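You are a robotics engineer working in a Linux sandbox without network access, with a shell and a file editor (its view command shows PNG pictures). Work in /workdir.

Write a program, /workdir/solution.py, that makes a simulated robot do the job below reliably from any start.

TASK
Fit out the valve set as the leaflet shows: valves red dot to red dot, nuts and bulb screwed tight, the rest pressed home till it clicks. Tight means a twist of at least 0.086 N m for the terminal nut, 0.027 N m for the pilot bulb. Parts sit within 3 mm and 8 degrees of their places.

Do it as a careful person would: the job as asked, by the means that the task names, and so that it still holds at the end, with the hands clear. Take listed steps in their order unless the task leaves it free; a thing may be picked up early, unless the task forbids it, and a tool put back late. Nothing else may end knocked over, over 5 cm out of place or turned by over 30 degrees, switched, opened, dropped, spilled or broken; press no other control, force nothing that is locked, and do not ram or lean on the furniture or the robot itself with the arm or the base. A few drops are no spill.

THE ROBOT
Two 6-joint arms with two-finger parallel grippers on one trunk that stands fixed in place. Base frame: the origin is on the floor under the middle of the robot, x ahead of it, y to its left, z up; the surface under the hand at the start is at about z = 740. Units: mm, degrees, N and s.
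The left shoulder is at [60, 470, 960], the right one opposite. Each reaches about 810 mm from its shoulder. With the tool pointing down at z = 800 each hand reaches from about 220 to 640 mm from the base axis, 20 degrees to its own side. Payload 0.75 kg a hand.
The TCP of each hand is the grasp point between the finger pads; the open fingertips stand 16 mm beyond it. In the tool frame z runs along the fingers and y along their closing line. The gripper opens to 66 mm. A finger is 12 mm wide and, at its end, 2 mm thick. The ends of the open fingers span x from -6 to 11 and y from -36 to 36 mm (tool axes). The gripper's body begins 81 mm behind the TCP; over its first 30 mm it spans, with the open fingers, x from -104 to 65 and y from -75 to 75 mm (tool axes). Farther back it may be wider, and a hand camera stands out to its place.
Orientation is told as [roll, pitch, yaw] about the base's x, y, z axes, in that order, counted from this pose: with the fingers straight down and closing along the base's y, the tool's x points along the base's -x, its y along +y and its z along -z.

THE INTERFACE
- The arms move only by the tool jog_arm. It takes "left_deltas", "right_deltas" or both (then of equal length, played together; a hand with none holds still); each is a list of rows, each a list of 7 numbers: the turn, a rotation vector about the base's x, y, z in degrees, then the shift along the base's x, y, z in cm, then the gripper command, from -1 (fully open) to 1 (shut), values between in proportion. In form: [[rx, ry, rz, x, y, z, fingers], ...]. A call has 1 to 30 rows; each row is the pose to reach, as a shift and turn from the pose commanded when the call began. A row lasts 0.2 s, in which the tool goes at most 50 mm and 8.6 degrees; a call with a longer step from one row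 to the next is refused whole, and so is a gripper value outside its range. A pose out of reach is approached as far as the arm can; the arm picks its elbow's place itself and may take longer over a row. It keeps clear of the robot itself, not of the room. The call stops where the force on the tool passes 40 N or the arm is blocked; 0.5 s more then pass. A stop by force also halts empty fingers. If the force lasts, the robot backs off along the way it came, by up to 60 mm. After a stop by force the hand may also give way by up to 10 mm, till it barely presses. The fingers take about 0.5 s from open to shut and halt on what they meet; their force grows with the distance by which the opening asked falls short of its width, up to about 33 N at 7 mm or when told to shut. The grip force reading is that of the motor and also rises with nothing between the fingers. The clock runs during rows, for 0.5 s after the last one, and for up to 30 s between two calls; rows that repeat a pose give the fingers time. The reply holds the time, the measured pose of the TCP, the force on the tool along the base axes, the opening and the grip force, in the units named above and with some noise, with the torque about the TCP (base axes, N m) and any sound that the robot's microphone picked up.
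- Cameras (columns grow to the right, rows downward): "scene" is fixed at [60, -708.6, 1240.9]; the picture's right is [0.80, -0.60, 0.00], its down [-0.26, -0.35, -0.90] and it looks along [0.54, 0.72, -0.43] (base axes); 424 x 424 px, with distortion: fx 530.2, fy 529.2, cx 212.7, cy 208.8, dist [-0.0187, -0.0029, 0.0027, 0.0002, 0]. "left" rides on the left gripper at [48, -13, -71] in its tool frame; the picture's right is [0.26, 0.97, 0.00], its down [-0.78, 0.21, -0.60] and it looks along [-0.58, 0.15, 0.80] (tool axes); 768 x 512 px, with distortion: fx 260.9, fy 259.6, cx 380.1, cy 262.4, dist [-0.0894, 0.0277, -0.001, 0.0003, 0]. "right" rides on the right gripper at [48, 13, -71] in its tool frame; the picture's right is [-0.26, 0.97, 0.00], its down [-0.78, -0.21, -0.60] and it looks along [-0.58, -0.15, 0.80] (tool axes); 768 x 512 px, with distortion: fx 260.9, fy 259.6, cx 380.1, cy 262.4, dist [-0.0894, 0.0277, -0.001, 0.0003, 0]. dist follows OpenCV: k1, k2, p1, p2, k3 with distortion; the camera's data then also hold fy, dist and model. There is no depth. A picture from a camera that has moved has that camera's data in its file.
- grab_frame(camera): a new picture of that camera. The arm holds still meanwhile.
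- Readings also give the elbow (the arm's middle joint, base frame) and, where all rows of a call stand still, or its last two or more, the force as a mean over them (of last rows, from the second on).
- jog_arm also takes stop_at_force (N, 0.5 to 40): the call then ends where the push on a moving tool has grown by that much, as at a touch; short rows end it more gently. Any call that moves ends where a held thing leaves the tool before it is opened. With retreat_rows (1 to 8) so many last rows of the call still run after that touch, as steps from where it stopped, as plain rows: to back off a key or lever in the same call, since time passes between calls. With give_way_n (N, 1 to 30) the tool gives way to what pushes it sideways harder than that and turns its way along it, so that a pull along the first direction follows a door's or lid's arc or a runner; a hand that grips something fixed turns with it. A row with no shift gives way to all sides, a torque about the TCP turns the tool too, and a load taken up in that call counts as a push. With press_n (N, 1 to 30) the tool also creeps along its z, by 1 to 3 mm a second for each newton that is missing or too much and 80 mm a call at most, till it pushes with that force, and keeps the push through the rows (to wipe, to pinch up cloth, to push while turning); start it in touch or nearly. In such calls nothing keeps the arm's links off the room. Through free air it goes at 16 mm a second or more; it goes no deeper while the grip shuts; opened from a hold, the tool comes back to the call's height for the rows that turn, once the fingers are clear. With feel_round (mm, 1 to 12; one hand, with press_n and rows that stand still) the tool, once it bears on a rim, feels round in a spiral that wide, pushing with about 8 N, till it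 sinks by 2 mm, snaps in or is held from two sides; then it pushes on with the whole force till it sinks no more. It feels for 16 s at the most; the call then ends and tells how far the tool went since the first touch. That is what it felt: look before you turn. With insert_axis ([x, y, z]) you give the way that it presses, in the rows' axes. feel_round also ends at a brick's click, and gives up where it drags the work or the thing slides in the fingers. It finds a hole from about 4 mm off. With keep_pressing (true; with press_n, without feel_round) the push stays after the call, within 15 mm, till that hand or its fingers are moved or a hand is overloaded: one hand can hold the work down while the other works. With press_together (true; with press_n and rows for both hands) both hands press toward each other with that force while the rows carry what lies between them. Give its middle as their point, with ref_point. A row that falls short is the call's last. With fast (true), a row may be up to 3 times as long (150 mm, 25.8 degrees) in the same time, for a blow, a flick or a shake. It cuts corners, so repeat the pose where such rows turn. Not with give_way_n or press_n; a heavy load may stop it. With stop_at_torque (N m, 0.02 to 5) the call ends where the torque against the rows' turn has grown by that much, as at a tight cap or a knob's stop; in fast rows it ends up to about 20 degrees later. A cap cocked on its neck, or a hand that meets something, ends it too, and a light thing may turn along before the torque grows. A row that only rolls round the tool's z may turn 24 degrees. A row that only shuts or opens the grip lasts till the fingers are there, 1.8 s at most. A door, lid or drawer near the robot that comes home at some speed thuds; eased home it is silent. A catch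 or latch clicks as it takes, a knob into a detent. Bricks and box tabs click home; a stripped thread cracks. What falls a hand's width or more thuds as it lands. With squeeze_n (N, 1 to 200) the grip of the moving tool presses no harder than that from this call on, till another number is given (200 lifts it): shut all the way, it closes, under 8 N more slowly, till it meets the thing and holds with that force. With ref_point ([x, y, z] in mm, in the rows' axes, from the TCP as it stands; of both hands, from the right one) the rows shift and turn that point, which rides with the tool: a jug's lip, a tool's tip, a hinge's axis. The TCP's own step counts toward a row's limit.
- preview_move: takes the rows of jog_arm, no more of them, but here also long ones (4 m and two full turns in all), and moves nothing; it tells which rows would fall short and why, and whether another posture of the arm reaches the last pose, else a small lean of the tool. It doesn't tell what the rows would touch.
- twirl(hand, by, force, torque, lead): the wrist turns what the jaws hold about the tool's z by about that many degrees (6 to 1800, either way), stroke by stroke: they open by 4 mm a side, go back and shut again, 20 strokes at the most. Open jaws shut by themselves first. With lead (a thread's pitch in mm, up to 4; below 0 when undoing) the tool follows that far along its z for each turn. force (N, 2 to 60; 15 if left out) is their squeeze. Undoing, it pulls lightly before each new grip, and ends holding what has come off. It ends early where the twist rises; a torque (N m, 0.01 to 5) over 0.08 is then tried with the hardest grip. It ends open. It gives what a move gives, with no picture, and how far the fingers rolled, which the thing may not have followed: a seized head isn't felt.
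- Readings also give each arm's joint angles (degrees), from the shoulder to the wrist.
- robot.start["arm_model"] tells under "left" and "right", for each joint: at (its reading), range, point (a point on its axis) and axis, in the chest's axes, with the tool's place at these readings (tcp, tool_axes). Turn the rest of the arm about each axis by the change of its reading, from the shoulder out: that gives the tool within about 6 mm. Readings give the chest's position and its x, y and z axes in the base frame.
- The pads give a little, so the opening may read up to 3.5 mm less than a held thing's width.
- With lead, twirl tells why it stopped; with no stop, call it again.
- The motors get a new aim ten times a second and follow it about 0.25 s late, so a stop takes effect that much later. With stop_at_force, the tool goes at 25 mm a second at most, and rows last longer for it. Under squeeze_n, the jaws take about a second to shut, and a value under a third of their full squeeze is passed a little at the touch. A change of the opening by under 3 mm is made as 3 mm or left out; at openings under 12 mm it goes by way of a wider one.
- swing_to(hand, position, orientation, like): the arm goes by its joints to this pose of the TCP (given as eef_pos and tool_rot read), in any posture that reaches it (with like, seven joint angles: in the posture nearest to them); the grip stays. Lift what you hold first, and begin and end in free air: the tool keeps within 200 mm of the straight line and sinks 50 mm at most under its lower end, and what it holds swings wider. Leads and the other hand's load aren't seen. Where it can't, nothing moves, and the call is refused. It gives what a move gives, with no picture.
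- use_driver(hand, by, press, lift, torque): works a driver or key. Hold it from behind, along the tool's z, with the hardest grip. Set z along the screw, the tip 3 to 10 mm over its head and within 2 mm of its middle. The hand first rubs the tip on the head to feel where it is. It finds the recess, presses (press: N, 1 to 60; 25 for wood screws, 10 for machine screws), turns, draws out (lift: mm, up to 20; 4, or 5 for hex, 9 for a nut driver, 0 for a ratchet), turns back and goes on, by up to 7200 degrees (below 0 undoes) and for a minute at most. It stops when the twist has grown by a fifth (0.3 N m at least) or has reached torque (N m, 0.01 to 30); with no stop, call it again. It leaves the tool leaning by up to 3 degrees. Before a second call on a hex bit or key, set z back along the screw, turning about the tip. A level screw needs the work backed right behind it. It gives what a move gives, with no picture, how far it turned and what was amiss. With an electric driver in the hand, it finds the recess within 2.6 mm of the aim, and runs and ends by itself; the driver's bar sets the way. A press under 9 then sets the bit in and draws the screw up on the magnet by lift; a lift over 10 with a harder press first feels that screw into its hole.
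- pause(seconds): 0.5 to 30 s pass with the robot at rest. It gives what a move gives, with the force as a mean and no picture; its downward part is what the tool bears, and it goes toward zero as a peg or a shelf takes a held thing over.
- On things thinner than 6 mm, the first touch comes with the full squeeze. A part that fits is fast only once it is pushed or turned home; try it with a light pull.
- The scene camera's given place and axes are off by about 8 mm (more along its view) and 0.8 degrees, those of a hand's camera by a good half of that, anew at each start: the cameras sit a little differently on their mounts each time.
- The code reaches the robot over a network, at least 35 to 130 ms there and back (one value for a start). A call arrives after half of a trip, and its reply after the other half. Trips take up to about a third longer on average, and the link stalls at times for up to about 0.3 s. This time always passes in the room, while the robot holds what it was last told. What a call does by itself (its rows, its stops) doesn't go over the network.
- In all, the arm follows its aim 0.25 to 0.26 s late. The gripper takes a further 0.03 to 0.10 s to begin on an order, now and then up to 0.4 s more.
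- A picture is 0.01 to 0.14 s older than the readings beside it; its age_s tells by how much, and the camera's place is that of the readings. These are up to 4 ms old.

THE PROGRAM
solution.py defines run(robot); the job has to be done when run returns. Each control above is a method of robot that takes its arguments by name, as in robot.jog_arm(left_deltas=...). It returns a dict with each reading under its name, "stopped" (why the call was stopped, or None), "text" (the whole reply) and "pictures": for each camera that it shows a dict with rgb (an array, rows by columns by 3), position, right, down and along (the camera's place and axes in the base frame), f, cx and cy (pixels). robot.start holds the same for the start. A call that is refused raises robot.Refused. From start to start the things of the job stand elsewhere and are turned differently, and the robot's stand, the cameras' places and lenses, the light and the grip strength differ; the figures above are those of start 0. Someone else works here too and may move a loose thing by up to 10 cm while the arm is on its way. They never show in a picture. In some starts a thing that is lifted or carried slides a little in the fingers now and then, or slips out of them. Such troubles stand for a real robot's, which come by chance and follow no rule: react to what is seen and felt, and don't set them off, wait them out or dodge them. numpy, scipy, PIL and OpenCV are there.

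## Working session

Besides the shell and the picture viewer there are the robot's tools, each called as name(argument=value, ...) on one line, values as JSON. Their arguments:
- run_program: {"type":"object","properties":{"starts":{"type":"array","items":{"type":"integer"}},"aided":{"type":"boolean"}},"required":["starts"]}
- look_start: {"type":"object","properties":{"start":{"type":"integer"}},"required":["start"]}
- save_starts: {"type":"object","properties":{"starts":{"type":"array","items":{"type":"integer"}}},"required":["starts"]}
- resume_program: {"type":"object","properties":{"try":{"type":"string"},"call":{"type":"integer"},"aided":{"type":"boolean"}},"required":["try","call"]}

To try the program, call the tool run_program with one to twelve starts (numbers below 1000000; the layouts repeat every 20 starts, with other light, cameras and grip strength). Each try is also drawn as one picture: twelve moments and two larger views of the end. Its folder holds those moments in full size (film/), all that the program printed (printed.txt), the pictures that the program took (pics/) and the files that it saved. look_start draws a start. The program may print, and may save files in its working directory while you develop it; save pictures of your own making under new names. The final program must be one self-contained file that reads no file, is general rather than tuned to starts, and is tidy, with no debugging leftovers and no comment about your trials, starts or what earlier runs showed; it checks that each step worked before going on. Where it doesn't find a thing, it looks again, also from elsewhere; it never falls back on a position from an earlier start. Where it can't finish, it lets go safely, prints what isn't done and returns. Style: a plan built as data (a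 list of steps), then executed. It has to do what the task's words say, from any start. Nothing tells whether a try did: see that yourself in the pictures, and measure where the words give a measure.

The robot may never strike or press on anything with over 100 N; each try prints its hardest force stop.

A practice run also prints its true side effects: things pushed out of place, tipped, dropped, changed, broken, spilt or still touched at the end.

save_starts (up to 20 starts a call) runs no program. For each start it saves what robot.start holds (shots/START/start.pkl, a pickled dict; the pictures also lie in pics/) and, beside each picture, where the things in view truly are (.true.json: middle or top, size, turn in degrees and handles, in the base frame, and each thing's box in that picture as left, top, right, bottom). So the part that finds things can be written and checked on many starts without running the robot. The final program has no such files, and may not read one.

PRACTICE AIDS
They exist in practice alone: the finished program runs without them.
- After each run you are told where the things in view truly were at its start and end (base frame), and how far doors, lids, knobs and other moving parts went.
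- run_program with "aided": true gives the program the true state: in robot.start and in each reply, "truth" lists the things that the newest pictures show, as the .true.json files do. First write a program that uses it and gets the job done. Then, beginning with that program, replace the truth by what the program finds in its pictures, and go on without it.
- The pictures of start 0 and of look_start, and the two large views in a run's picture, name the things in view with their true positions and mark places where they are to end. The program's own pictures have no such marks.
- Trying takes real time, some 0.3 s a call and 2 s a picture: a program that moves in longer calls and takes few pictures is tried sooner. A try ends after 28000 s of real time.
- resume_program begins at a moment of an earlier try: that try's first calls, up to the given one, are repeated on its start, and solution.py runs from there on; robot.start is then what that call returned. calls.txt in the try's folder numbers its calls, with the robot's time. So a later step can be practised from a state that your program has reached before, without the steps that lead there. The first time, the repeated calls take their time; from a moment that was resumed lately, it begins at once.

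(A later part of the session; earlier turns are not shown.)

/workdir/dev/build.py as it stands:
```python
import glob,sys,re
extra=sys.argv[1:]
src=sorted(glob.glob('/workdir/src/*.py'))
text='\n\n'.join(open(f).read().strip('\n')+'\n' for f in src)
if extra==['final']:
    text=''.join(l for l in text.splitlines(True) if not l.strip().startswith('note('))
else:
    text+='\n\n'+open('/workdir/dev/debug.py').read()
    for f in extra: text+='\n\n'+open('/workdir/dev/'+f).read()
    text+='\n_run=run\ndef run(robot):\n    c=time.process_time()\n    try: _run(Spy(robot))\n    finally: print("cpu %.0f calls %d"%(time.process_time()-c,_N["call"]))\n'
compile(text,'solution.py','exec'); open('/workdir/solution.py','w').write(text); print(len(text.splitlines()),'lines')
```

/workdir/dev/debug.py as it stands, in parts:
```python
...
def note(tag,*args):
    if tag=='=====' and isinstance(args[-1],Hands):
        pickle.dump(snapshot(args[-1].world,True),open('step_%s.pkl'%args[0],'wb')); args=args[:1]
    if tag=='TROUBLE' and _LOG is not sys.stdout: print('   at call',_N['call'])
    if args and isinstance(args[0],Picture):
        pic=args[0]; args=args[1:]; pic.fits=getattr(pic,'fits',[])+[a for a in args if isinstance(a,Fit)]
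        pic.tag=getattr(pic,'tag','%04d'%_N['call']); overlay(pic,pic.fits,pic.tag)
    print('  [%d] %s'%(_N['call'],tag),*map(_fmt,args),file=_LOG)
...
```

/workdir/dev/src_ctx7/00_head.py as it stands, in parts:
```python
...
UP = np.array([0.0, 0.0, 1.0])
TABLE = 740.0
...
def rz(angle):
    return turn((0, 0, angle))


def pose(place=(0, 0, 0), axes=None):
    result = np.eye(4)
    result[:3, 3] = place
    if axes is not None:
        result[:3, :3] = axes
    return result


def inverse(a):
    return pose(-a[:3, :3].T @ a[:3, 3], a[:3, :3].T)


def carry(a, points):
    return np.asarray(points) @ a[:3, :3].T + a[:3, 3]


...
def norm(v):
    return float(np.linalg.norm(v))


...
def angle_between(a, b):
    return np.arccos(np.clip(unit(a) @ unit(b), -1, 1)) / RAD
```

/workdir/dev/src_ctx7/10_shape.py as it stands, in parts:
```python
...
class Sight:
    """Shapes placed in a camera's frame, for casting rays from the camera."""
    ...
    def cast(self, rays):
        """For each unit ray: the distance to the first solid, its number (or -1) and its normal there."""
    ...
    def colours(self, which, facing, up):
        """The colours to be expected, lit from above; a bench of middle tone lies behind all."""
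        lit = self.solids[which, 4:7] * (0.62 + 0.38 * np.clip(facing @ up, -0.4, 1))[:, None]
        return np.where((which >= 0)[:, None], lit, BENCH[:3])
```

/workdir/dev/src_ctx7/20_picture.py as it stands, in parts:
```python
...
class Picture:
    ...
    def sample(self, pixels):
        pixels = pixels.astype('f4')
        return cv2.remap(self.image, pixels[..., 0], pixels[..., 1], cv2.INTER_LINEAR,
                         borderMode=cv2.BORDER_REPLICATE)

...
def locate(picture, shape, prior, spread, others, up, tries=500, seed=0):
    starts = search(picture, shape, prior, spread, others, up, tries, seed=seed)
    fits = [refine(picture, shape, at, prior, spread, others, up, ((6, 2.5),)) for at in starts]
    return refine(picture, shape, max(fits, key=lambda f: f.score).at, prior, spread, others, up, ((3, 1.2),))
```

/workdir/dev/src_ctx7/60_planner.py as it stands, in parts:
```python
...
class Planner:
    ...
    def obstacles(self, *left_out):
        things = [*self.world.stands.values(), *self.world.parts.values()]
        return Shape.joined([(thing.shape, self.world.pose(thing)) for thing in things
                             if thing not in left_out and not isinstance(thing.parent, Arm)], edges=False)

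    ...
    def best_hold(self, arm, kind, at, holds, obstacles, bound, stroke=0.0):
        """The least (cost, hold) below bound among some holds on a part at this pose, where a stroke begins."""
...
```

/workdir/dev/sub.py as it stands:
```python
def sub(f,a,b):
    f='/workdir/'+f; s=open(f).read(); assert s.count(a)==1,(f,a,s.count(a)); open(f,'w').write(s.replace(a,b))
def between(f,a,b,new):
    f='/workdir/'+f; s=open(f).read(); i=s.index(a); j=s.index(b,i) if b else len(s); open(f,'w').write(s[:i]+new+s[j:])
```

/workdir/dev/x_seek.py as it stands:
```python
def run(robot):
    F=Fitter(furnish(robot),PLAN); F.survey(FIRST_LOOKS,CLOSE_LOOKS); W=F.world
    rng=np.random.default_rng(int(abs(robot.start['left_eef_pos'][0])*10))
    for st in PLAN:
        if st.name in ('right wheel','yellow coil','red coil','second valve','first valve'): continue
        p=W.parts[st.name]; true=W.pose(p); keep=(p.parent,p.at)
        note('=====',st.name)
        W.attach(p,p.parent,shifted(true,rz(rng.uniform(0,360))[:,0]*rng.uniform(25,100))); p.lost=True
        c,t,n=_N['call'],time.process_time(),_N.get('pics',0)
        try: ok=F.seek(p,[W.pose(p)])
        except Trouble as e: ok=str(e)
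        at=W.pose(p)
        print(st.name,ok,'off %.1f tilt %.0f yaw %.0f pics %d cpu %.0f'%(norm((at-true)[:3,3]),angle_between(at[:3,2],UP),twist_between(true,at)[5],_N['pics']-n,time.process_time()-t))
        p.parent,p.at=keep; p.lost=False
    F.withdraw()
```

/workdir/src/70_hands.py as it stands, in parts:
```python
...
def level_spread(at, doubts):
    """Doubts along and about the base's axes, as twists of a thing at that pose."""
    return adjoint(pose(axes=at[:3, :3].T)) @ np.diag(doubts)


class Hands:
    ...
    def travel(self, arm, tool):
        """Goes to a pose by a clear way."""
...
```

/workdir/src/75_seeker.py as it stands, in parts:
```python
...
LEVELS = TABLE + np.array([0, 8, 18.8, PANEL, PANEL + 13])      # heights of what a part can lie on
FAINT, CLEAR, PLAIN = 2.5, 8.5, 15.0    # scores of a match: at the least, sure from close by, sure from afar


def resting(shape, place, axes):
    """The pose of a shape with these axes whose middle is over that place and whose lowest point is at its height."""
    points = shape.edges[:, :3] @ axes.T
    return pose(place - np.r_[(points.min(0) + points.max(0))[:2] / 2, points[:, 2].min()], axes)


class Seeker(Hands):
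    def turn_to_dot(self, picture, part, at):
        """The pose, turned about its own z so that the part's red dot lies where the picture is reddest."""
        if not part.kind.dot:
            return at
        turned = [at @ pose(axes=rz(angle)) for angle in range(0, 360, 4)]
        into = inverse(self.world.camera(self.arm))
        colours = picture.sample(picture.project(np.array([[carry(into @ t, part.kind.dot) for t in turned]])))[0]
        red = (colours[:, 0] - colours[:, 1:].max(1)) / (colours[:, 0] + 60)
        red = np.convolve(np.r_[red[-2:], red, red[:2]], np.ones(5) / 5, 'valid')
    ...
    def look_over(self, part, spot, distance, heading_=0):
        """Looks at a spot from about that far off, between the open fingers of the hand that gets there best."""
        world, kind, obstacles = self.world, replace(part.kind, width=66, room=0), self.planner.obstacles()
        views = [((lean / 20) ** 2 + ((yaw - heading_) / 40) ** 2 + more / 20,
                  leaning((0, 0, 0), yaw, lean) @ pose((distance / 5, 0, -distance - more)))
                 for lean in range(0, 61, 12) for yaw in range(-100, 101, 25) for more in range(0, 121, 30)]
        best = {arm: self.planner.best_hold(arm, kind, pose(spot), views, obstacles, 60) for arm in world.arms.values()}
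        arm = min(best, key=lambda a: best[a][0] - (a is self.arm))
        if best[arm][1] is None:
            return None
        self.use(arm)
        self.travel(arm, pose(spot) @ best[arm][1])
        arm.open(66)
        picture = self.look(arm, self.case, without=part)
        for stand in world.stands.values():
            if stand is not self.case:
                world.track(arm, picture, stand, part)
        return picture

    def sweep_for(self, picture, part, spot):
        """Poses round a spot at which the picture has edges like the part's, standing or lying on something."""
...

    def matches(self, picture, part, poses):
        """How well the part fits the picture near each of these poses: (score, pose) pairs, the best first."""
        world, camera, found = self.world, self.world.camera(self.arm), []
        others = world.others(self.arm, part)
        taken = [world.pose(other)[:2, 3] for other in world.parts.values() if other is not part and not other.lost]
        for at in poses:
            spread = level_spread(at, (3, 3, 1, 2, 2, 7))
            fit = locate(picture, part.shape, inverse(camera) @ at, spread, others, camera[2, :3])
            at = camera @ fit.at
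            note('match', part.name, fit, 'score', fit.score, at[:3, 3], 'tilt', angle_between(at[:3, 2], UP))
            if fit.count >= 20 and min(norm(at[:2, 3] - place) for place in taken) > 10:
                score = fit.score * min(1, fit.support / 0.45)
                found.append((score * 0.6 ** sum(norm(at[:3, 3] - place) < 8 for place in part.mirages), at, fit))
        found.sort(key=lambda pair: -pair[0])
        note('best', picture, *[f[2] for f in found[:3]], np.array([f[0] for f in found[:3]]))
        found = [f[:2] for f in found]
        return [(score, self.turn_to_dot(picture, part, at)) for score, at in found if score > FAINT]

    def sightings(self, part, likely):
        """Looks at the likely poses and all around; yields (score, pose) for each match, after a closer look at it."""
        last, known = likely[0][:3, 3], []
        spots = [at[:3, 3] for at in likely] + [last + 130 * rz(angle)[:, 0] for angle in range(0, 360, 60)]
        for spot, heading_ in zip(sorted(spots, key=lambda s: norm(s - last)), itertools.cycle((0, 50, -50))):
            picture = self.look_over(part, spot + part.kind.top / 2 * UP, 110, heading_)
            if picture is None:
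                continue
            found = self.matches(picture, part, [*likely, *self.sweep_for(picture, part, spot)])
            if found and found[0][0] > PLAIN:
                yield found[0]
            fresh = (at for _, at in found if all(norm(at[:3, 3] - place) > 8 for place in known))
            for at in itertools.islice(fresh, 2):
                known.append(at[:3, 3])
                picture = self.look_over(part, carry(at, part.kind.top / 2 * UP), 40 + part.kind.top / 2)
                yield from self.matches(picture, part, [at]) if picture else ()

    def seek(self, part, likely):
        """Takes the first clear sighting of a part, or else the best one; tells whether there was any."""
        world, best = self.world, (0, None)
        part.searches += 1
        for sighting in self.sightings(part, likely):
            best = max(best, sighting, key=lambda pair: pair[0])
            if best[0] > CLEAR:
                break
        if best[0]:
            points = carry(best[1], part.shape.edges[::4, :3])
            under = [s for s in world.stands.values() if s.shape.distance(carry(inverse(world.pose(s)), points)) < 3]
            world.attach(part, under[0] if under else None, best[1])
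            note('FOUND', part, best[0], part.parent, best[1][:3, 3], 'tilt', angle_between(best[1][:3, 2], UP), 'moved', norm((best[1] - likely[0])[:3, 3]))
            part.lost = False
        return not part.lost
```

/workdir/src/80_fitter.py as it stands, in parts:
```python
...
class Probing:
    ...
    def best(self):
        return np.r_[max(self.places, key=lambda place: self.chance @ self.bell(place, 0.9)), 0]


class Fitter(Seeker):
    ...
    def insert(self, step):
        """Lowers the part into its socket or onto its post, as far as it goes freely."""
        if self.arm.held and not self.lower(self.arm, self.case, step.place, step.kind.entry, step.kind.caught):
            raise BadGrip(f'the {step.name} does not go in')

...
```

```bash
cd /workdir; cat > /tmp/e.py <<'E'
import sys; sys.path.insert(0,'/workdir/dev')
from sub import *
f='src/75_seeker.py'
between(f,'FAINT, CLEAR, PLAIN','\n\ndef resting','''FAINT, CLEAR = 4.0, 11.0                # merits of a match: worth a closer look, and sure
FIELD = np.array([[260, -400, TABLE], [690, 400, 900]])         # beyond this the hands might meet the room
''')
sub(f,'''class Seeker(Hands):
''','''def likeness(picture, shape, fit, others, up):
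    """By how much the colours within a fitted outline are better explained with the shape than without it."""
    low, high = fit.outline.pixels.min(0), fit.outline.pixels.max(0)
    pixels = low + (high - low) * (np.indices((16, 16)).reshape(2, -1).T + 0.5) / 16
    rays, seen, misses = picture.rays(pixels), np.log(picture.sample(pixels[None])[0] + 25), []
    for sight in (Sight(others), Sight([(shape, fit.at)] + others)):
        _, which, facing = sight.cast(rays)
        miss = seen - np.log(sight.colours(which, facing, up) + 25)
        misses.append(np.minimum(np.hypot(miss.mean(1) / 3, miss.std(1) * np.sqrt(3)), 0.45))
    own = (which >= 0) & (which < sight.first[1])
    steady = sight.solids[which[own], 7]
    return (misses[0] - misses[1])[own] @ steady / max(steady.sum(), 0.3 * own.sum(), 4)


class Seeker(Hands):
''')
sub(f,'''        world, kind, obstacles = self.world, replace(part.kind, width=66, room=0), self.planner.obstacles()
        views =''','''        world, kind, obstacles = self.world, replace(part.kind, width=66, room=0), self.planner.obstacles()
        spot = pose(np.clip(spot, *FIELD))
        views =''')
sub(f,'best_hold(arm, kind, pose(spot), views','best_hold(arm, kind, spot, views')
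sub(f,'self.travel(arm, pose(spot) @ best[arm][1])','self.travel(arm, spot @ best[arm][1])')
between(f,'    def matches(',"    def seek(",'''    def matches(self, picture, part, poses):
        """How well the part fits the picture near each of these poses: (merit, pose) pairs, the best first."""
        world, camera, found = self.world, self.world.camera(self.arm), []
        others = world.others(self.arm, part)
        taken = [world.pose(other)[:2, 3] for other in world.parts.values() if other is not part and not other.lost]
        for at in poses:
            spread = level_spread(at, (3, 3, 1, 2, 2, 7))
            fit = locate(picture, part.shape, inverse(camera) @ at, spread, others, camera[2, :3])
            at = camera @ fit.at
            place = at[:3, 3]
            if (fit.count >= 20 and fit.support > 0.22 and norm(place - np.clip(place, *FIELD)) < 45
                    and min(norm(place[:2] - other) for other in taken) > 10):
                merit = fit.score + 35 * likeness(picture, part.shape, fit, others, camera[2, :3])
                note('match', picture, part.name, fit, 'score', fit.score, 'merit', merit, place, 'tilt', angle_between(at[:3, 2], UP)) if merit > FAINT else 0
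                found.append((merit * 0.6 ** sum(norm(place - mirage) < 8 for mirage in part.mirages), at))
        found.sort(key=lambda pair: -pair[0])
        note('best', np.array([f[0] for f in found[:3]]))
        return [(merit, self.turn_to_dot(picture, part, at)) for merit, at in found if merit > FAINT]

    def sightings(self, part, likely):
        """Looks at the likely poses and all around, and closer at the best matches; yields (merit, pose) pairs."""
        last, middle, checked = likely[0][:3, 3], part.kind.top / 2 * UP, []
        spots = [at[:3, 3] for at in likely] + [last + 130 * rz(angle)[:, 0] for angle in range(0, 360, 60)]
        for spot, heading_ in zip(sorted(spots, key=lambda s: norm(s - last)), itertools.cycle((0, 50, -50))):
            picture = self.look_over(part, spot + middle, 110, heading_)
            found = self.matches(picture, part, [*likely, *self.sweep_for(picture, part, spot)]) if picture else []
            places = (carry(at, middle) for _, at in found)
            for place in itertools.islice((p for p in places if all(norm(p - q) > 8 for q in checked)), 2):
                checked.append(place)
                picture = self.look_over(part, place, 40 + middle[2])
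                if picture:
                    yield from self.matches(picture, part, [at for _, at in found if norm(carry(at, middle) - place) < 20])

''')
E
python /tmp/e.py; sed -i "s/'right wheel','yellow coil'/'pilot bulb','right wheel','yellow coil'/" dev/x_seek.py; python dev/build.py x_seek.py
```

```text
2116 lines
```

run_program(starts=[304,308,318,319])

```text
start 304: the program ran to its end; ended at 151 s after 118 calls; force stops 0; side effects: none; picture: runs/020_start304/film.png
truly, at the start (base frame, mm): valve set case middle [483.0, -5.0, 777.0], turned -97.0 degrees; copper strap middle [559.0, -269.0, 760.0], turned -78.0 degrees; silvered valve middle [527.0, 233.0, 791.0], turned -74.0 degrees; silvered valve middle [650.0, 269.0, 791.0], turned -74.0 degrees; silvered valve middle [466.0, 215.0, 791.0], turned -74.0 degrees; blue valve middle [589.0, 251.0, 791.0], turned -74.0 degrees; red coil middle [614.0, 318.0, 787.0], turned -74.0 degrees; green coil middle [470.0, 277.0, 787.0], turned -74.0 degrees; yellow coil middle [542.0, 298.0, 787.0], turned -74.0 degrees; plug-in condenser middle [620.0, -315.0, 773.0], turned -78.0 degrees; resistor cartridge middle [608.0, -259.0, 754.0], turned -78.0 degrees; tuning wheel middle [670.0, -241.0, 758.0], turned -78.0 degrees; tuning wheel middle [682.0, -300.0, 758.0], turned -78.0 degrees; small knob middle [519.0, -273.0, 756.0], turned -78.0 degrees; small knob middle [532.0, -332.0, 756.0], turned -78.0 degrees; terminal nut middle [479.0, -281.0, 753.0], turned -78.0 degrees
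truly, at the end (base frame, mm): valve set case middle [483.0, -5.0, 777.0], turned -97.0 degrees; copper strap middle [559.0, -269.0, 760.0], turned -78.0 degrees; silvered valve middle [527.0, 233.0, 791.0], turned -74.0 degrees; silvered valve middle [650.0, 269.0, 791.0], turned -74.0 degrees; silvered valve middle [466.0, 215.0, 791.0], turned -74.0 degrees; blue valve middle [589.0, 251.0, 791.0], turned -74.0 degrees; red coil middle [614.0, 318.0, 787.0], turned -74.0 degrees; green coil middle [470.0, 277.0, 787.0], turned -74.0 degrees; yellow coil middle [542.0, 298.0, 787.0], turned -74.0 degrees; plug-in condenser middle [620.0, -322.0, 775.0], turned -78.0 degrees; resistor cartridge middle [608.0, -259.0, 754.0], turned -78.0 degrees; tuning wheel middle [670.0, -241.0, 758.0], turned -78.0 degrees; tuning wheel middle [682.0, -300.0, 758.0], turned -78.0 degrees; small knob middle [519.0, -273.0, 756.0], turned -78.0 degrees; small knob middle [532.0, -332.0, 756.0], turned -78.0 degrees; terminal nut middle [479.0, -281.0, 753.0], turned -78.0 degrees
resistor True off 1.7 tilt 2 yaw 179 pics 2 cpu 3
copper strap True off 0.9 tilt 2 yaw -180 pics 2 cpu 3
left nut True off 0.8 tilt 1 yaw 78 pics 2 cpu 2
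right nut True off 1.2 tilt 2 yaw 78 pics 2 cpu 3
left knob True off 0.8 tilt 1 yaw 78 pics 12 cpu 23
right knob True off 0.3 tilt 2 yaw 78 pics 2 cpu 3
left wheel True off 0.5 tilt 0 yaw 78 pics 2 cpu 2
condenser True off 6.0 tilt 13 yaw 178 pics 2 cpu 5
green coil True off 5.3 tilt 2 yaw 180 pics 2 cpu 6
third valve True off 0.2 tilt 0 yaw -0 pics 2 cpu 6
blue valve True off 0.7 tilt 1 yaw 0 pics 2 cpu 5
cpu 65 calls 118

start 308: the program ran to its end; ended at 203 s after 147 calls; force stops 0; side effects: none; picture: runs/020_start308/film.png
truly, at the start (base frame, mm): valve set case middle [543.0, 4.0, 777.0], turned -94.0 degrees; copper strap middle [494.0, -222.0, 760.0], turned -92.0 degrees; silvered valve middle [536.0, 265.0, 791.0], turned -91.0 degrees; silvered valve middle [664.0, 264.0, 791.0], turned -91.0 degrees; silvered valve middle [472.0, 266.0, 791.0], turned -91.0 degrees; blue valve middle [600.0, 265.0, 791.0], turned -91.0 degrees; red coil middle [643.0, 322.0, 787.0], turned -91.0 degrees; green coil middle [493.0, 324.0, 787.0], turned -91.0 degrees; yellow coil middle [568.0, 323.0, 787.0], turned -91.0 degrees; plug-in condenser middle [541.0, -282.0, 773.0], turned -92.0 degrees; resistor cartridge middle [543.0, -224.0, 754.0], turned -92.0 degrees; tuning wheel middle [608.0, -223.0, 758.0], turned -92.0 degrees; tuning wheel middle [605.0, -283.0, 758.0], turned -92.0 degrees; small knob middle [454.0, -217.0, 756.0], turned -92.0 degrees; small knob middle [451.0, -277.0, 756.0], turned -92.0 degrees; terminal nut middle [413.0, -215.0, 753.0], turned -92.0 degrees
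truly, at the end (base frame, mm): valve set case middle [543.0, 4.0, 777.0], turned -94.0 degrees; copper strap middle [494.0, -222.0, 760.0], turned -92.0 degrees; silvered valve middle [536.0, 265.0, 791.0], turned -91.0 degrees; silvered valve middle [664.0, 264.0, 791.0], turned -91.0 degrees; silvered valve middle [472.0, 266.0, 791.0], turned -91.0 degrees; blue valve middle [600.0, 265.0, 791.0], turned -91.0 degrees; red coil middle [643.0, 322.0, 787.0], turned -91.0 degrees; green coil middle [493.0, 324.0, 787.0], turned -91.0 degrees; yellow coil middle [568.0, 323.0, 787.0], turned -91.0 degrees; plug-in condenser middle [541.0, -282.0, 773.0], turned -92.0 degrees; resistor cartridge middle [543.0, -224.0, 754.0], turned -92.0 degrees; tuning wheel middle [608.0, -223.0, 758.0], turned -92.0 degrees; tuning wheel middle [605.0, -283.0, 758.0], turned -92.0 degrees; small knob middle [454.0, -217.0, 756.0], turned -92.0 degrees; small knob middle [451.0, -277.0, 756.0], turned -92.0 degrees; terminal nut middle [413.0, -215.0, 753.0], turned -92.0 degrees
resistor True off 0.2 tilt 2 yaw 180 pics 2 cpu 3
copper strap True off 0.4 tilt 2 yaw -179 pics 2 cpu 3
left nut True off 1.6 tilt 1 yaw 93 pics 6 cpu 11
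right nut True off 1.1 tilt 2 yaw 93 pics 2 cpu 3
left knob True off 1.3 tilt 3 yaw 93 pics 11 cpu 22
right knob True off 1.2 tilt 2 yaw 93 pics 3 cpu 5
left wheel True off 0.2 tilt 0 yaw 93 pics 2 cpu 2
condenser True off 1.2 tilt 2 yaw 180 pics 2 cpu 7
green coil True off 1.7 tilt 1 yaw 179 pics 2 cpu 6
third valve True off 1.0 tilt 0 yaw 0 pics 5 cpu 11
blue valve True off 0.3 tilt 0 yaw -1 pics 2 cpu 4
cpu 81 calls 147

start 318: the program ran to its end; ended at 190 s after 150 calls; force stops 0; side effects: none; picture: runs/020_start318/film.png
truly, at the start (base frame, mm): valve set case middle [492.0, -3.0, 777.0], turned -85.0 degrees; copper strap middle [543.0, -251.0, 760.0], turned -83.0 degrees; silvered valve middle [473.0, 222.0, 791.0], turned -86.0 degrees; silvered valve middle [601.0, 232.0, 791.0], turned -86.0 degrees; silvered valve middle [409.0, 217.0, 791.0], turned -86.0 degrees; blue valve middle [537.0, 227.0, 791.0], turned -86.0 degrees; red coil middle [575.0, 288.0, 787.0], turned -86.0 degrees; green coil middle [426.0, 276.0, 787.0], turned -86.0 degrees; yellow coil middle [500.0, 282.0, 787.0], turned -86.0 degrees; plug-in condenser middle [599.0, -303.0, 773.0], turned -83.0 degrees; resistor cartridge middle [592.0, -245.0, 754.0], turned -83.0 degrees; tuning wheel middle [655.0, -234.0, 758.0], turned -83.0 degrees; tuning wheel middle [662.0, -293.0, 758.0], turned -83.0 degrees; small knob middle [502.0, -252.0, 756.0], turned -83.0 degrees; small knob middle [510.0, -312.0, 756.0], turned -83.0 degrees; terminal nut middle [462.0, -257.0, 753.0], turned -83.0 degrees
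truly, at the end (base frame, mm): valve set case middle [492.0, -3.0, 777.0], turned -85.0 degrees; copper strap middle [543.0, -251.0, 760.0], turned -83.0 degrees; silvered valve middle [473.0, 222.0, 791.0], turned -86.0 degrees; silvered valve middle [601.0, 232.0, 791.0], turned -86.0 degrees; silvered valve middle [409.0, 217.0, 791.0], turned -86.0 degrees; blue valve middle [537.0, 227.0, 791.0], turned -86.0 degrees; red coil middle [575.0, 288.0, 787.0], turned -86.0 degrees; green coil middle [426.0, 276.0, 787.0], turned -86.0 degrees; yellow coil middle [500.0, 282.0, 787.0], turned -86.0 degrees; plug-in condenser middle [602.0, -331.0, 757.0], turned 97.0 degrees; resistor cartridge middle [592.0, -245.0, 754.0], turned -83.0 degrees; tuning wheel middle [655.0, -234.0, 758.0], turned -83.0 degrees; tuning wheel middle [662.0, -293.0, 758.0], turned -83.0 degrees; small knob middle [502.0, -252.0, 756.0], turned -83.0 degrees; small knob middle [510.0, -312.0, 756.0], turned -83.0 degrees; terminal nut middle [462.0, -257.0, 753.0], turned -83.0 degrees
resistor True off 0.3 tilt 1 yaw 180 pics 2 cpu 3
copper strap True off 1.2 tilt 3 yaw 179 pics 2 cpu 3
left nut True off 1.7 tilt 1 yaw 84 pics 2 cpu 3
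right nut True off 0.9 tilt 2 yaw 83 pics 2 cpu 3
left knob True off 133.6 tilt 0 yaw 83 pics 12 cpu 22
right knob True off 1.0 tilt 2 yaw 83 pics 12 cpu 21
left wheel True off 0.5 tilt 0 yaw 83 pics 2 cpu 2
condenser True off 10.7 tilt 97 yaw -1 pics 2 cpu 5
green coil True off 1.6 tilt 1 yaw 180 pics 2 cpu 7
third valve True off 0.9 tilt 0 yaw 1 pics 2 cpu 5
blue valve True off 1.0 tilt 1 yaw -1 pics 2 cpu 6
cpu 82 calls 150

start 319: the program ran to its end; ended at 113 s after 89 calls; force stops 0; side effects: none; picture: runs/020_start319/film.png
truly, at the start (base frame, mm): valve set case middle [489.0, 5.0, 777.0], turned -88.0 degrees; copper strap middle [472.0, -248.0, 760.0], turned -77.0 degrees; silvered valve middle [493.0, 260.0, 791.0], turned -92.0 degrees; silvered valve middle [621.0, 256.0, 791.0], turned -92.0 degrees; silvered valve middle [429.0, 262.0, 791.0], turned -92.0 degrees; blue valve middle [557.0, 258.0, 791.0], turned -92.0 degrees; red coil middle [602.0, 315.0, 787.0], turned -92.0 degrees; green coil middle [452.0, 319.0, 787.0], turned -92.0 degrees; yellow coil middle [527.0, 317.0, 787.0], turned -92.0 degrees; plug-in condenser middle [533.0, -293.0, 773.0], turned -77.0 degrees; resistor cartridge middle [520.0, -237.0, 754.0], turned -77.0 degrees; tuning wheel middle [582.0, -219.0, 758.0], turned -77.0 degrees; tuning wheel middle [595.0, -277.0, 758.0], turned -77.0 degrees; small knob middle [432.0, -252.0, 756.0], turned -77.0 degrees; small knob middle [445.0, -311.0, 756.0], turned -77.0 degrees; terminal nut middle [392.0, -261.0, 753.0], turned -77.0 degrees
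truly, at the end (base frame, mm): valve set case middle [489.0, 5.0, 777.0], turned -88.0 degrees; copper strap middle [472.0, -248.0, 760.0], turned -77.0 degrees; silvered valve middle [493.0, 260.0, 791.0], turned -92.0 degrees; silvered valve middle [621.0, 256.0, 791.0], turned -92.0 degrees; silvered valve middle [429.0, 262.0, 791.0], turned -92.0 degrees; blue valve middle [557.0, 258.0, 791.0], turned -92.0 degrees; red coil middle [602.0, 315.0, 787.0], turned -92.0 degrees; green coil middle [452.0, 319.0, 787.0], turned -92.0 degrees; yellow coil middle [527.0, 317.0, 787.0], turned -92.0 degrees; plug-in condenser middle [533.0, -293.0, 773.0], turned -77.0 degrees; resistor cartridge middle [520.0, -237.0, 754.0], turned -77.0 degrees; tuning wheel middle [582.0, -219.0, 758.0], turned -77.0 degrees; tuning wheel middle [595.0, -277.0, 758.0], turned -77.0 degrees; small knob middle [432.0, -252.0, 756.0], turned -77.0 degrees; small knob middle [445.0, -311.0, 756.0], turned -77.0 degrees; terminal nut middle [392.0, -261.0, 753.0], turned -77.0 degrees
resistor True off 0.3 tilt 1 yaw -178 pics 2 cpu 3
copper strap True off 0.6 tilt 2 yaw 179 pics 2 cpu 3
left nut True off 1.3 tilt 1 yaw 77 pics 2 cpu 3
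right nut True off 0.3 tilt 0 yaw 77 pics 2 cpu 2
left knob True off 0.8 tilt 2 yaw 77 pics 2 cpu 3
right knob True off 0.4 tilt 2 yaw 77 pics 2 cpu 3
left wheel True off 0.1 tilt 0 yaw 77 pics 2 cpu 2
condenser True off 1.7 tilt 3 yaw -180 pics 2 cpu 5
green coil True off 0.7 tilt 0 yaw 179 pics 2 cpu 7
third valve True off 0.3 tilt 0 yaw 1 pics 2 cpu 7
blue valve True off 0.7 tilt 0 yaw -1 pics 2 cpu 6
cpu 47 calls 89
```

```bash
cd /workdir; for s in 304 318; do echo == $s; awk '/=====/{p=($4=="knob")} p' runs/020_start$s/log.txt | grep -E "=====|best|FOUND|swing|jog_a r[2-9]|heard|REFUSED" | cut -c1-135 | head -90; done
```

```text
== 304
  [42] ===== left knob
43 swing r t48.5 [484.0, -202.9, 865.4] F [-5.1, -3.6, 0.0] T [0.02, -0.03, 0.04] w 66.0 0.1   
  [45] best [16.04 15.07 11.06]
46 swing r t53.6 [515.4, -279.6, 798.1] F [1.0, 0.5, 1.4] T [0.02, 0.0, -0.11] w 66.0 0.1   
  [48] best [8.21 8.05 5.44]
49 swing r t56.0 [508.9, -274.2, 797.3] F [1.5, 0.3, -2.4] T [0.03, -0.03, 0.06] w 66.0 0.1   
  [51] best [9.17 7.68 6.37]
52 swing r t59.1 [608.0, -241.8, 858.4] F [-7.6, -2.8, 0.5] T [-0.02, 0.05, -0.05] w 66.0 0.1   
  [54] best [ 1.9   1.53 -9.11]
55 swing r t64.0 [506.1, -89.3, 849.0] F [5.9, 5.8, -1.6] T [-0.02, 0.07, 0.02] w 66.0 0.1   
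  [57] best [6.82 1.59 0.23]
58 swing r t69.0 [512.8, -52.9, 865.8] F [-4.5, -4.5, 0.3] T [-0.06, 0.05, -0.06] w 66.0 0.0   
  [60] best [-2.88]
61 swing r t71.6 [421.7, -92.2, 865.6] F [4.3, 4.5, -1.5] T [-0.02, -0.02, 0.11] w 66.0 0.1   
  [63] best [4.75 4.16 3.15]
64 swing r t76.1 [460.0, -127.2, 856.0] F [-3.7, -3.9, 0.6] T [-0.03, 0.03, -0.05] w 66.0 0.0   
  [66] best [4.35 3.97]
67 swing r t79.0 [363.9, -219.5, 867.2] F [3.4, 3.1, -1.2] T [-0.05, -0.01, -0.05] w 66.0 0.1   
  [69] best [8.46 4.01 3.3 ]
70 swing r t84.2 [381.4, -79.0, 850.9] F [-3.6, -5.9, 0.9] T [0.04, -0.02, 0.09] w 66.0 0.0   
  [72] best []
73 swing r t87.0 [430.6, -302.7, 867.9] F [5.4, 2.6, -1.9] T [-0.05, 0.07, 0.08] w 66.0 0.1   
  [75] best [16.34 16.04 13.94]
76 swing r t92.0 [550.8, -319.9, 865.5] F [-7.1, -2.1, 0.6] T [-0.02, -0.01, -0.06] w 66.0 0.0   
  [78] best [17.54 17.45 14.19]
  [78] FOUND left knob 9.17 board [ 520.18 -273.57  747.46] tilt 0.74 moved 67.55
  [78] ===== right knob
79 swing r t96.7 [507.1, -360.2, 866.6] F [5.2, 2.1, -1.8] T [-0.01, 0.01, -0.05] w 66.0 0.0   
  [81] best [15.86 14.73 12.22]
82 swing r t100.8 [520.8, -329.3, 805.2] F [-4.7, -1.8, 1.3] T [-0.04, 0.07, 0.05] w 66.0 0.1   
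  [84] best [13.68 12.67  9.13]
  [84] FOUND right knob 13.68 board [ 532.56 -331.87  747.67] tilt 1.96 moved 28.35
== 318
  [43] ===== left knob
44 swing r t48.3 [492.1, -296.9, 858.7] F [-0.8, -0.6, -2.8] T [0.06, 0.0, 0.04] w 66.0 0.2   
  [46] best [12.21 12.18 10.03]
47 swing r t52.4 [491.1, -251.7, 804.1] F [-4.8, -1.9, 1.0] T [-0.05, 0.01, 0.06] w 66.0 0.1   
  [49] best [7.74 7.64 5.88]
50 swing r t55.5 [615.6, -330.0, 857.0] F [-8.5, -1.1, -0.4] T [-0.03, -0.06, -0.03] w 66.0 0.0   
  [52] best [-1.35 -1.43 -1.75]
53 swing r t60.7 [540.0, -161.2, 858.3] F [-7.5, -5.6, 0.7] T [0.06, -0.03, 0.08] w 66.0 0.0   
  [55] best [7.7  6.98 5.72]
56 swing r t65.8 [495.3, -261.2, 796.6] F [5.8, 4.2, -3.0] T [-0.05, 0.03, -0.04] w 66.0 0.0   
  [58] best [7.76 4.8  1.04]
59 swing r t68.2 [429.3, -176.8, 867.8] F [5.5, 3.7, -1.0] T [0.09, 0.0, 0.03] w 66.0 0.1   
  [61] best [12.17 11.4   8.74]
62 swing r t73.4 [491.5, -127.5, 847.2] F [-7.1, -6.0, 0.0] T [0.03, -0.08, 0.08] w 66.0 0.1   
  [64] best [7.08 5.13 2.95]
65 swing r t75.8 [484.1, -132.6, 860.7] F [7.6, 6.4, -1.4] T [-0.08, -0.04, -0.01] w 66.0 0.0   
  [67] best [9.17 4.95 2.89]
68 swing r t79.2 [373.2, -310.9, 867.0] F [3.8, 3.3, -1.9] T [-0.04, 0.02, -0.04] w 66.0 0.1   
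  [70] best [13.87 13.61 11.  ]
71 swing r t84.1 [499.5, -247.8, 795.5] F [-5.6, -3.2, 1.8] T [0.07, -0.04, 0.03] w 66.0 0.1   
  [73] best [5.28 5.   3.79]
74 swing r t86.9 [437.4, -382.4, 867.2] F [5.8, 1.0, -1.3] T [0.02, 0.03, 0.03] w 66.0 0.1   
  [76] best [-0.56 -2.06 -2.46]
77 swing r t91.2 [557.1, -398.7, 865.5] F [-7.3, -1.0, -0.7] T [-0.03, -0.06, -0.03] w 66.0 0.0   
  [79] best [ 2.89 -1.25 -2.75]
  [79] FOUND left knob 9.17 case [ 502.92 -128.52  792.33] tilt 0.15 moved 173.74
  [79] ===== right knob
80 swing r t95.2 [550.8, -362.7, 865.5] F [0.6, -0.2, -0.6] T [0.01, 0.05, 0.08] w 66.0 0.0   
  [82] best [12.85  9.73  9.57]
83 swing r t100.1 [499.5, -309.4, 801.5] F [5.1, 2.0, -1.4] T [-0.06, 0.0, 0.08] w 66.0 0.2   
  [85] best [7.88 7.87 6.84]
86 swing r t103.2 [648.6, -387.1, 856.9] F [-8.6, -0.8, -1.0] T [-0.04, -0.05, -0.03] w 66.0 0.0   
  [88] best [-1.1  -1.12 -2.13]
89 swing r t108.1 [598.8, -230.5, 867.2] F [-2.6, -0.8, 0.7] T [-0.03, 0.05, 0.05] w 66.0 0.1   
  [91] best [12.49 10.92  4.34]
92 swing r t113.2 [500.0, -317.4, 798.6] F [5.8, 1.5, -2.3] T [-0.07, 0.06, -0.04] w 66.0 0.2   
  [94] best [8.51 6.85 0.62]
95 swing r t115.5 [485.4, -252.0, 865.0] F [-0.2, 0.0, -3.3] T [0.02, -0.02, 0.05] w 66.0 0.0   
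  [97] best [11.98 10.53  6.76]
98 swing r t120.5 [491.3, -130.3, 848.2] F [-7.7, -6.2, 0.0] T [0.04, -0.06, 0.1] w 66.0 0.0   
  [100] best [3.64 2.83 1.13]
101 swing r t123.6 [430.8, -382.5, 866.4] F [5.4, 2.0, -0.8] T [0.0, 0.08, -0.08] w 66.0 0.1   
  [103] best [13.89 12.55 10.66]
104 swing r t128.5 [504.9, -307.2, 796.9] F [-5.3, -3.5, 1.1] T [0.02, -0.06, 0.05] w 66.0 0.2   
  [106] best [ 6.04  3.28 -0.92]
107 swing r t130.9 [445.9, -268.6, 817.3] F [4.4, 2.8, -2.4] T [-0.03, 0.02, 0.05] w 66.0 0.1   
  [109] best []
110 swing r t133.3 [494.2, -384.5, 864.8] F [0.0, 0.2, -2.8] T [-0.03, -0.08, 0.1] w 66.0 0.0   
  [112] best [ 0.85 -4.84 -6.14]
113 swing r t137.5 [592.4, -397.5, 858.3] F [-6.7, -0.5, 0.7] T [0.02, 0.1, -0.05] w 66.0 0.1   
  [115] best []
  [115] FOUND right knob 8.51 board [ 511.12 -313.97  747.16] tilt 1.91 moved 82.94
```

```bash
cd /workdir; for s in 304 318; do echo == $s; awk '/=====/{p=($3=="left"&&$4=="wheel"||$3=="condenser")} p' runs/020_start$s/log.txt | grep -E "=====|best|FOUND|swing|jog_a r[2-9]|heard|REFUSED" | cut -c1-135 ; grep -E "heard" runs/020_start$s/log.txt | cut -c1-200; done; python dev/ov.py 020_start318 43r 49r 52r 58r 85r 88r 94r 97r 106r 109r 112r 115r cols=4 s=0.55 crop=0,0,768,512
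```

```text
== 304
  [84] ===== left wheel
85 swing r t103.8 [608.7, -239.7, 860.2] F [-7.5, -2.8, -0.2] T [-0.02, -0.06, -0.03] w 66.0 0.0   
  [87] best [34.56 32.77 29.97]
88 swing r t107.3 [639.9, -238.8, 801.0] F [0.1, -0.4, 1.3] T [-0.03, 0.08, 0.06] w 66.0 0.0   
  [90] best [44.58 44.56 44.49]
  [90] FOUND left wheel 44.58 board [ 671.16 -241.39  748.19] tilt 0.24 moved 26.74
  [90] ===== condenser
91 swing r t109.9 [585.7, -379.4, 877.1] F [7.2, 1.6, -1.7] T [0.02, -0.06, -0.06] w 66.0 0.1   
  [93] best [13.82 12.36 10.55]
94 swing r t116.4 [595.2, -323.0, 829.7] F [-6.0, -2.6, 0.5] T [-0.01, 0.08, 0.03] w 66.0 0.1   
  [96] best [15.08  8.76]
  [96] FOUND condenser 15.08 board [ 622.   -321.14  749.46] tilt 12.54 moved 54.91
== 318
  [115] ===== left wheel
116 swing r t141.8 [589.8, -245.9, 859.4] F [-7.5, -3.7, -0.2] T [0.06, 0.0, 0.02] w 66.0 0.0   
  [118] best [33.71  2.88 -1.8 ]
119 swing r t145.1 [626.4, -233.1, 800.5] F [0.6, -0.4, 2.2] T [-0.04, 0.1, 0.04] w 66.0 0.1   
  [121] best [42.13]
  [121] FOUND left wheel 42.13 board [ 656.89 -236.46  748.34] tilt 0.24 moved 26.80
  [121] ===== condenser
122 swing r t147.3 [610.4, -374.2, 876.3] F [8.5, 2.5, -0.9] T [-0.02, -0.04, -0.03] w 66.0 0.0   
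  [124] best [33.92 32.22 29.99]
125 swing r t153.5 [593.9, -329.2, 810.1] F [-8.3, -2.1, 0.8] T [0.03, -0.06, 0.11] w 66.0 0.0   
  [127] best [11.02 10.5   5.04]
  [127] FOUND condenser 11.02 board [ 607.01 -313.56  747.84] tilt 96.50 moved 72.15
```

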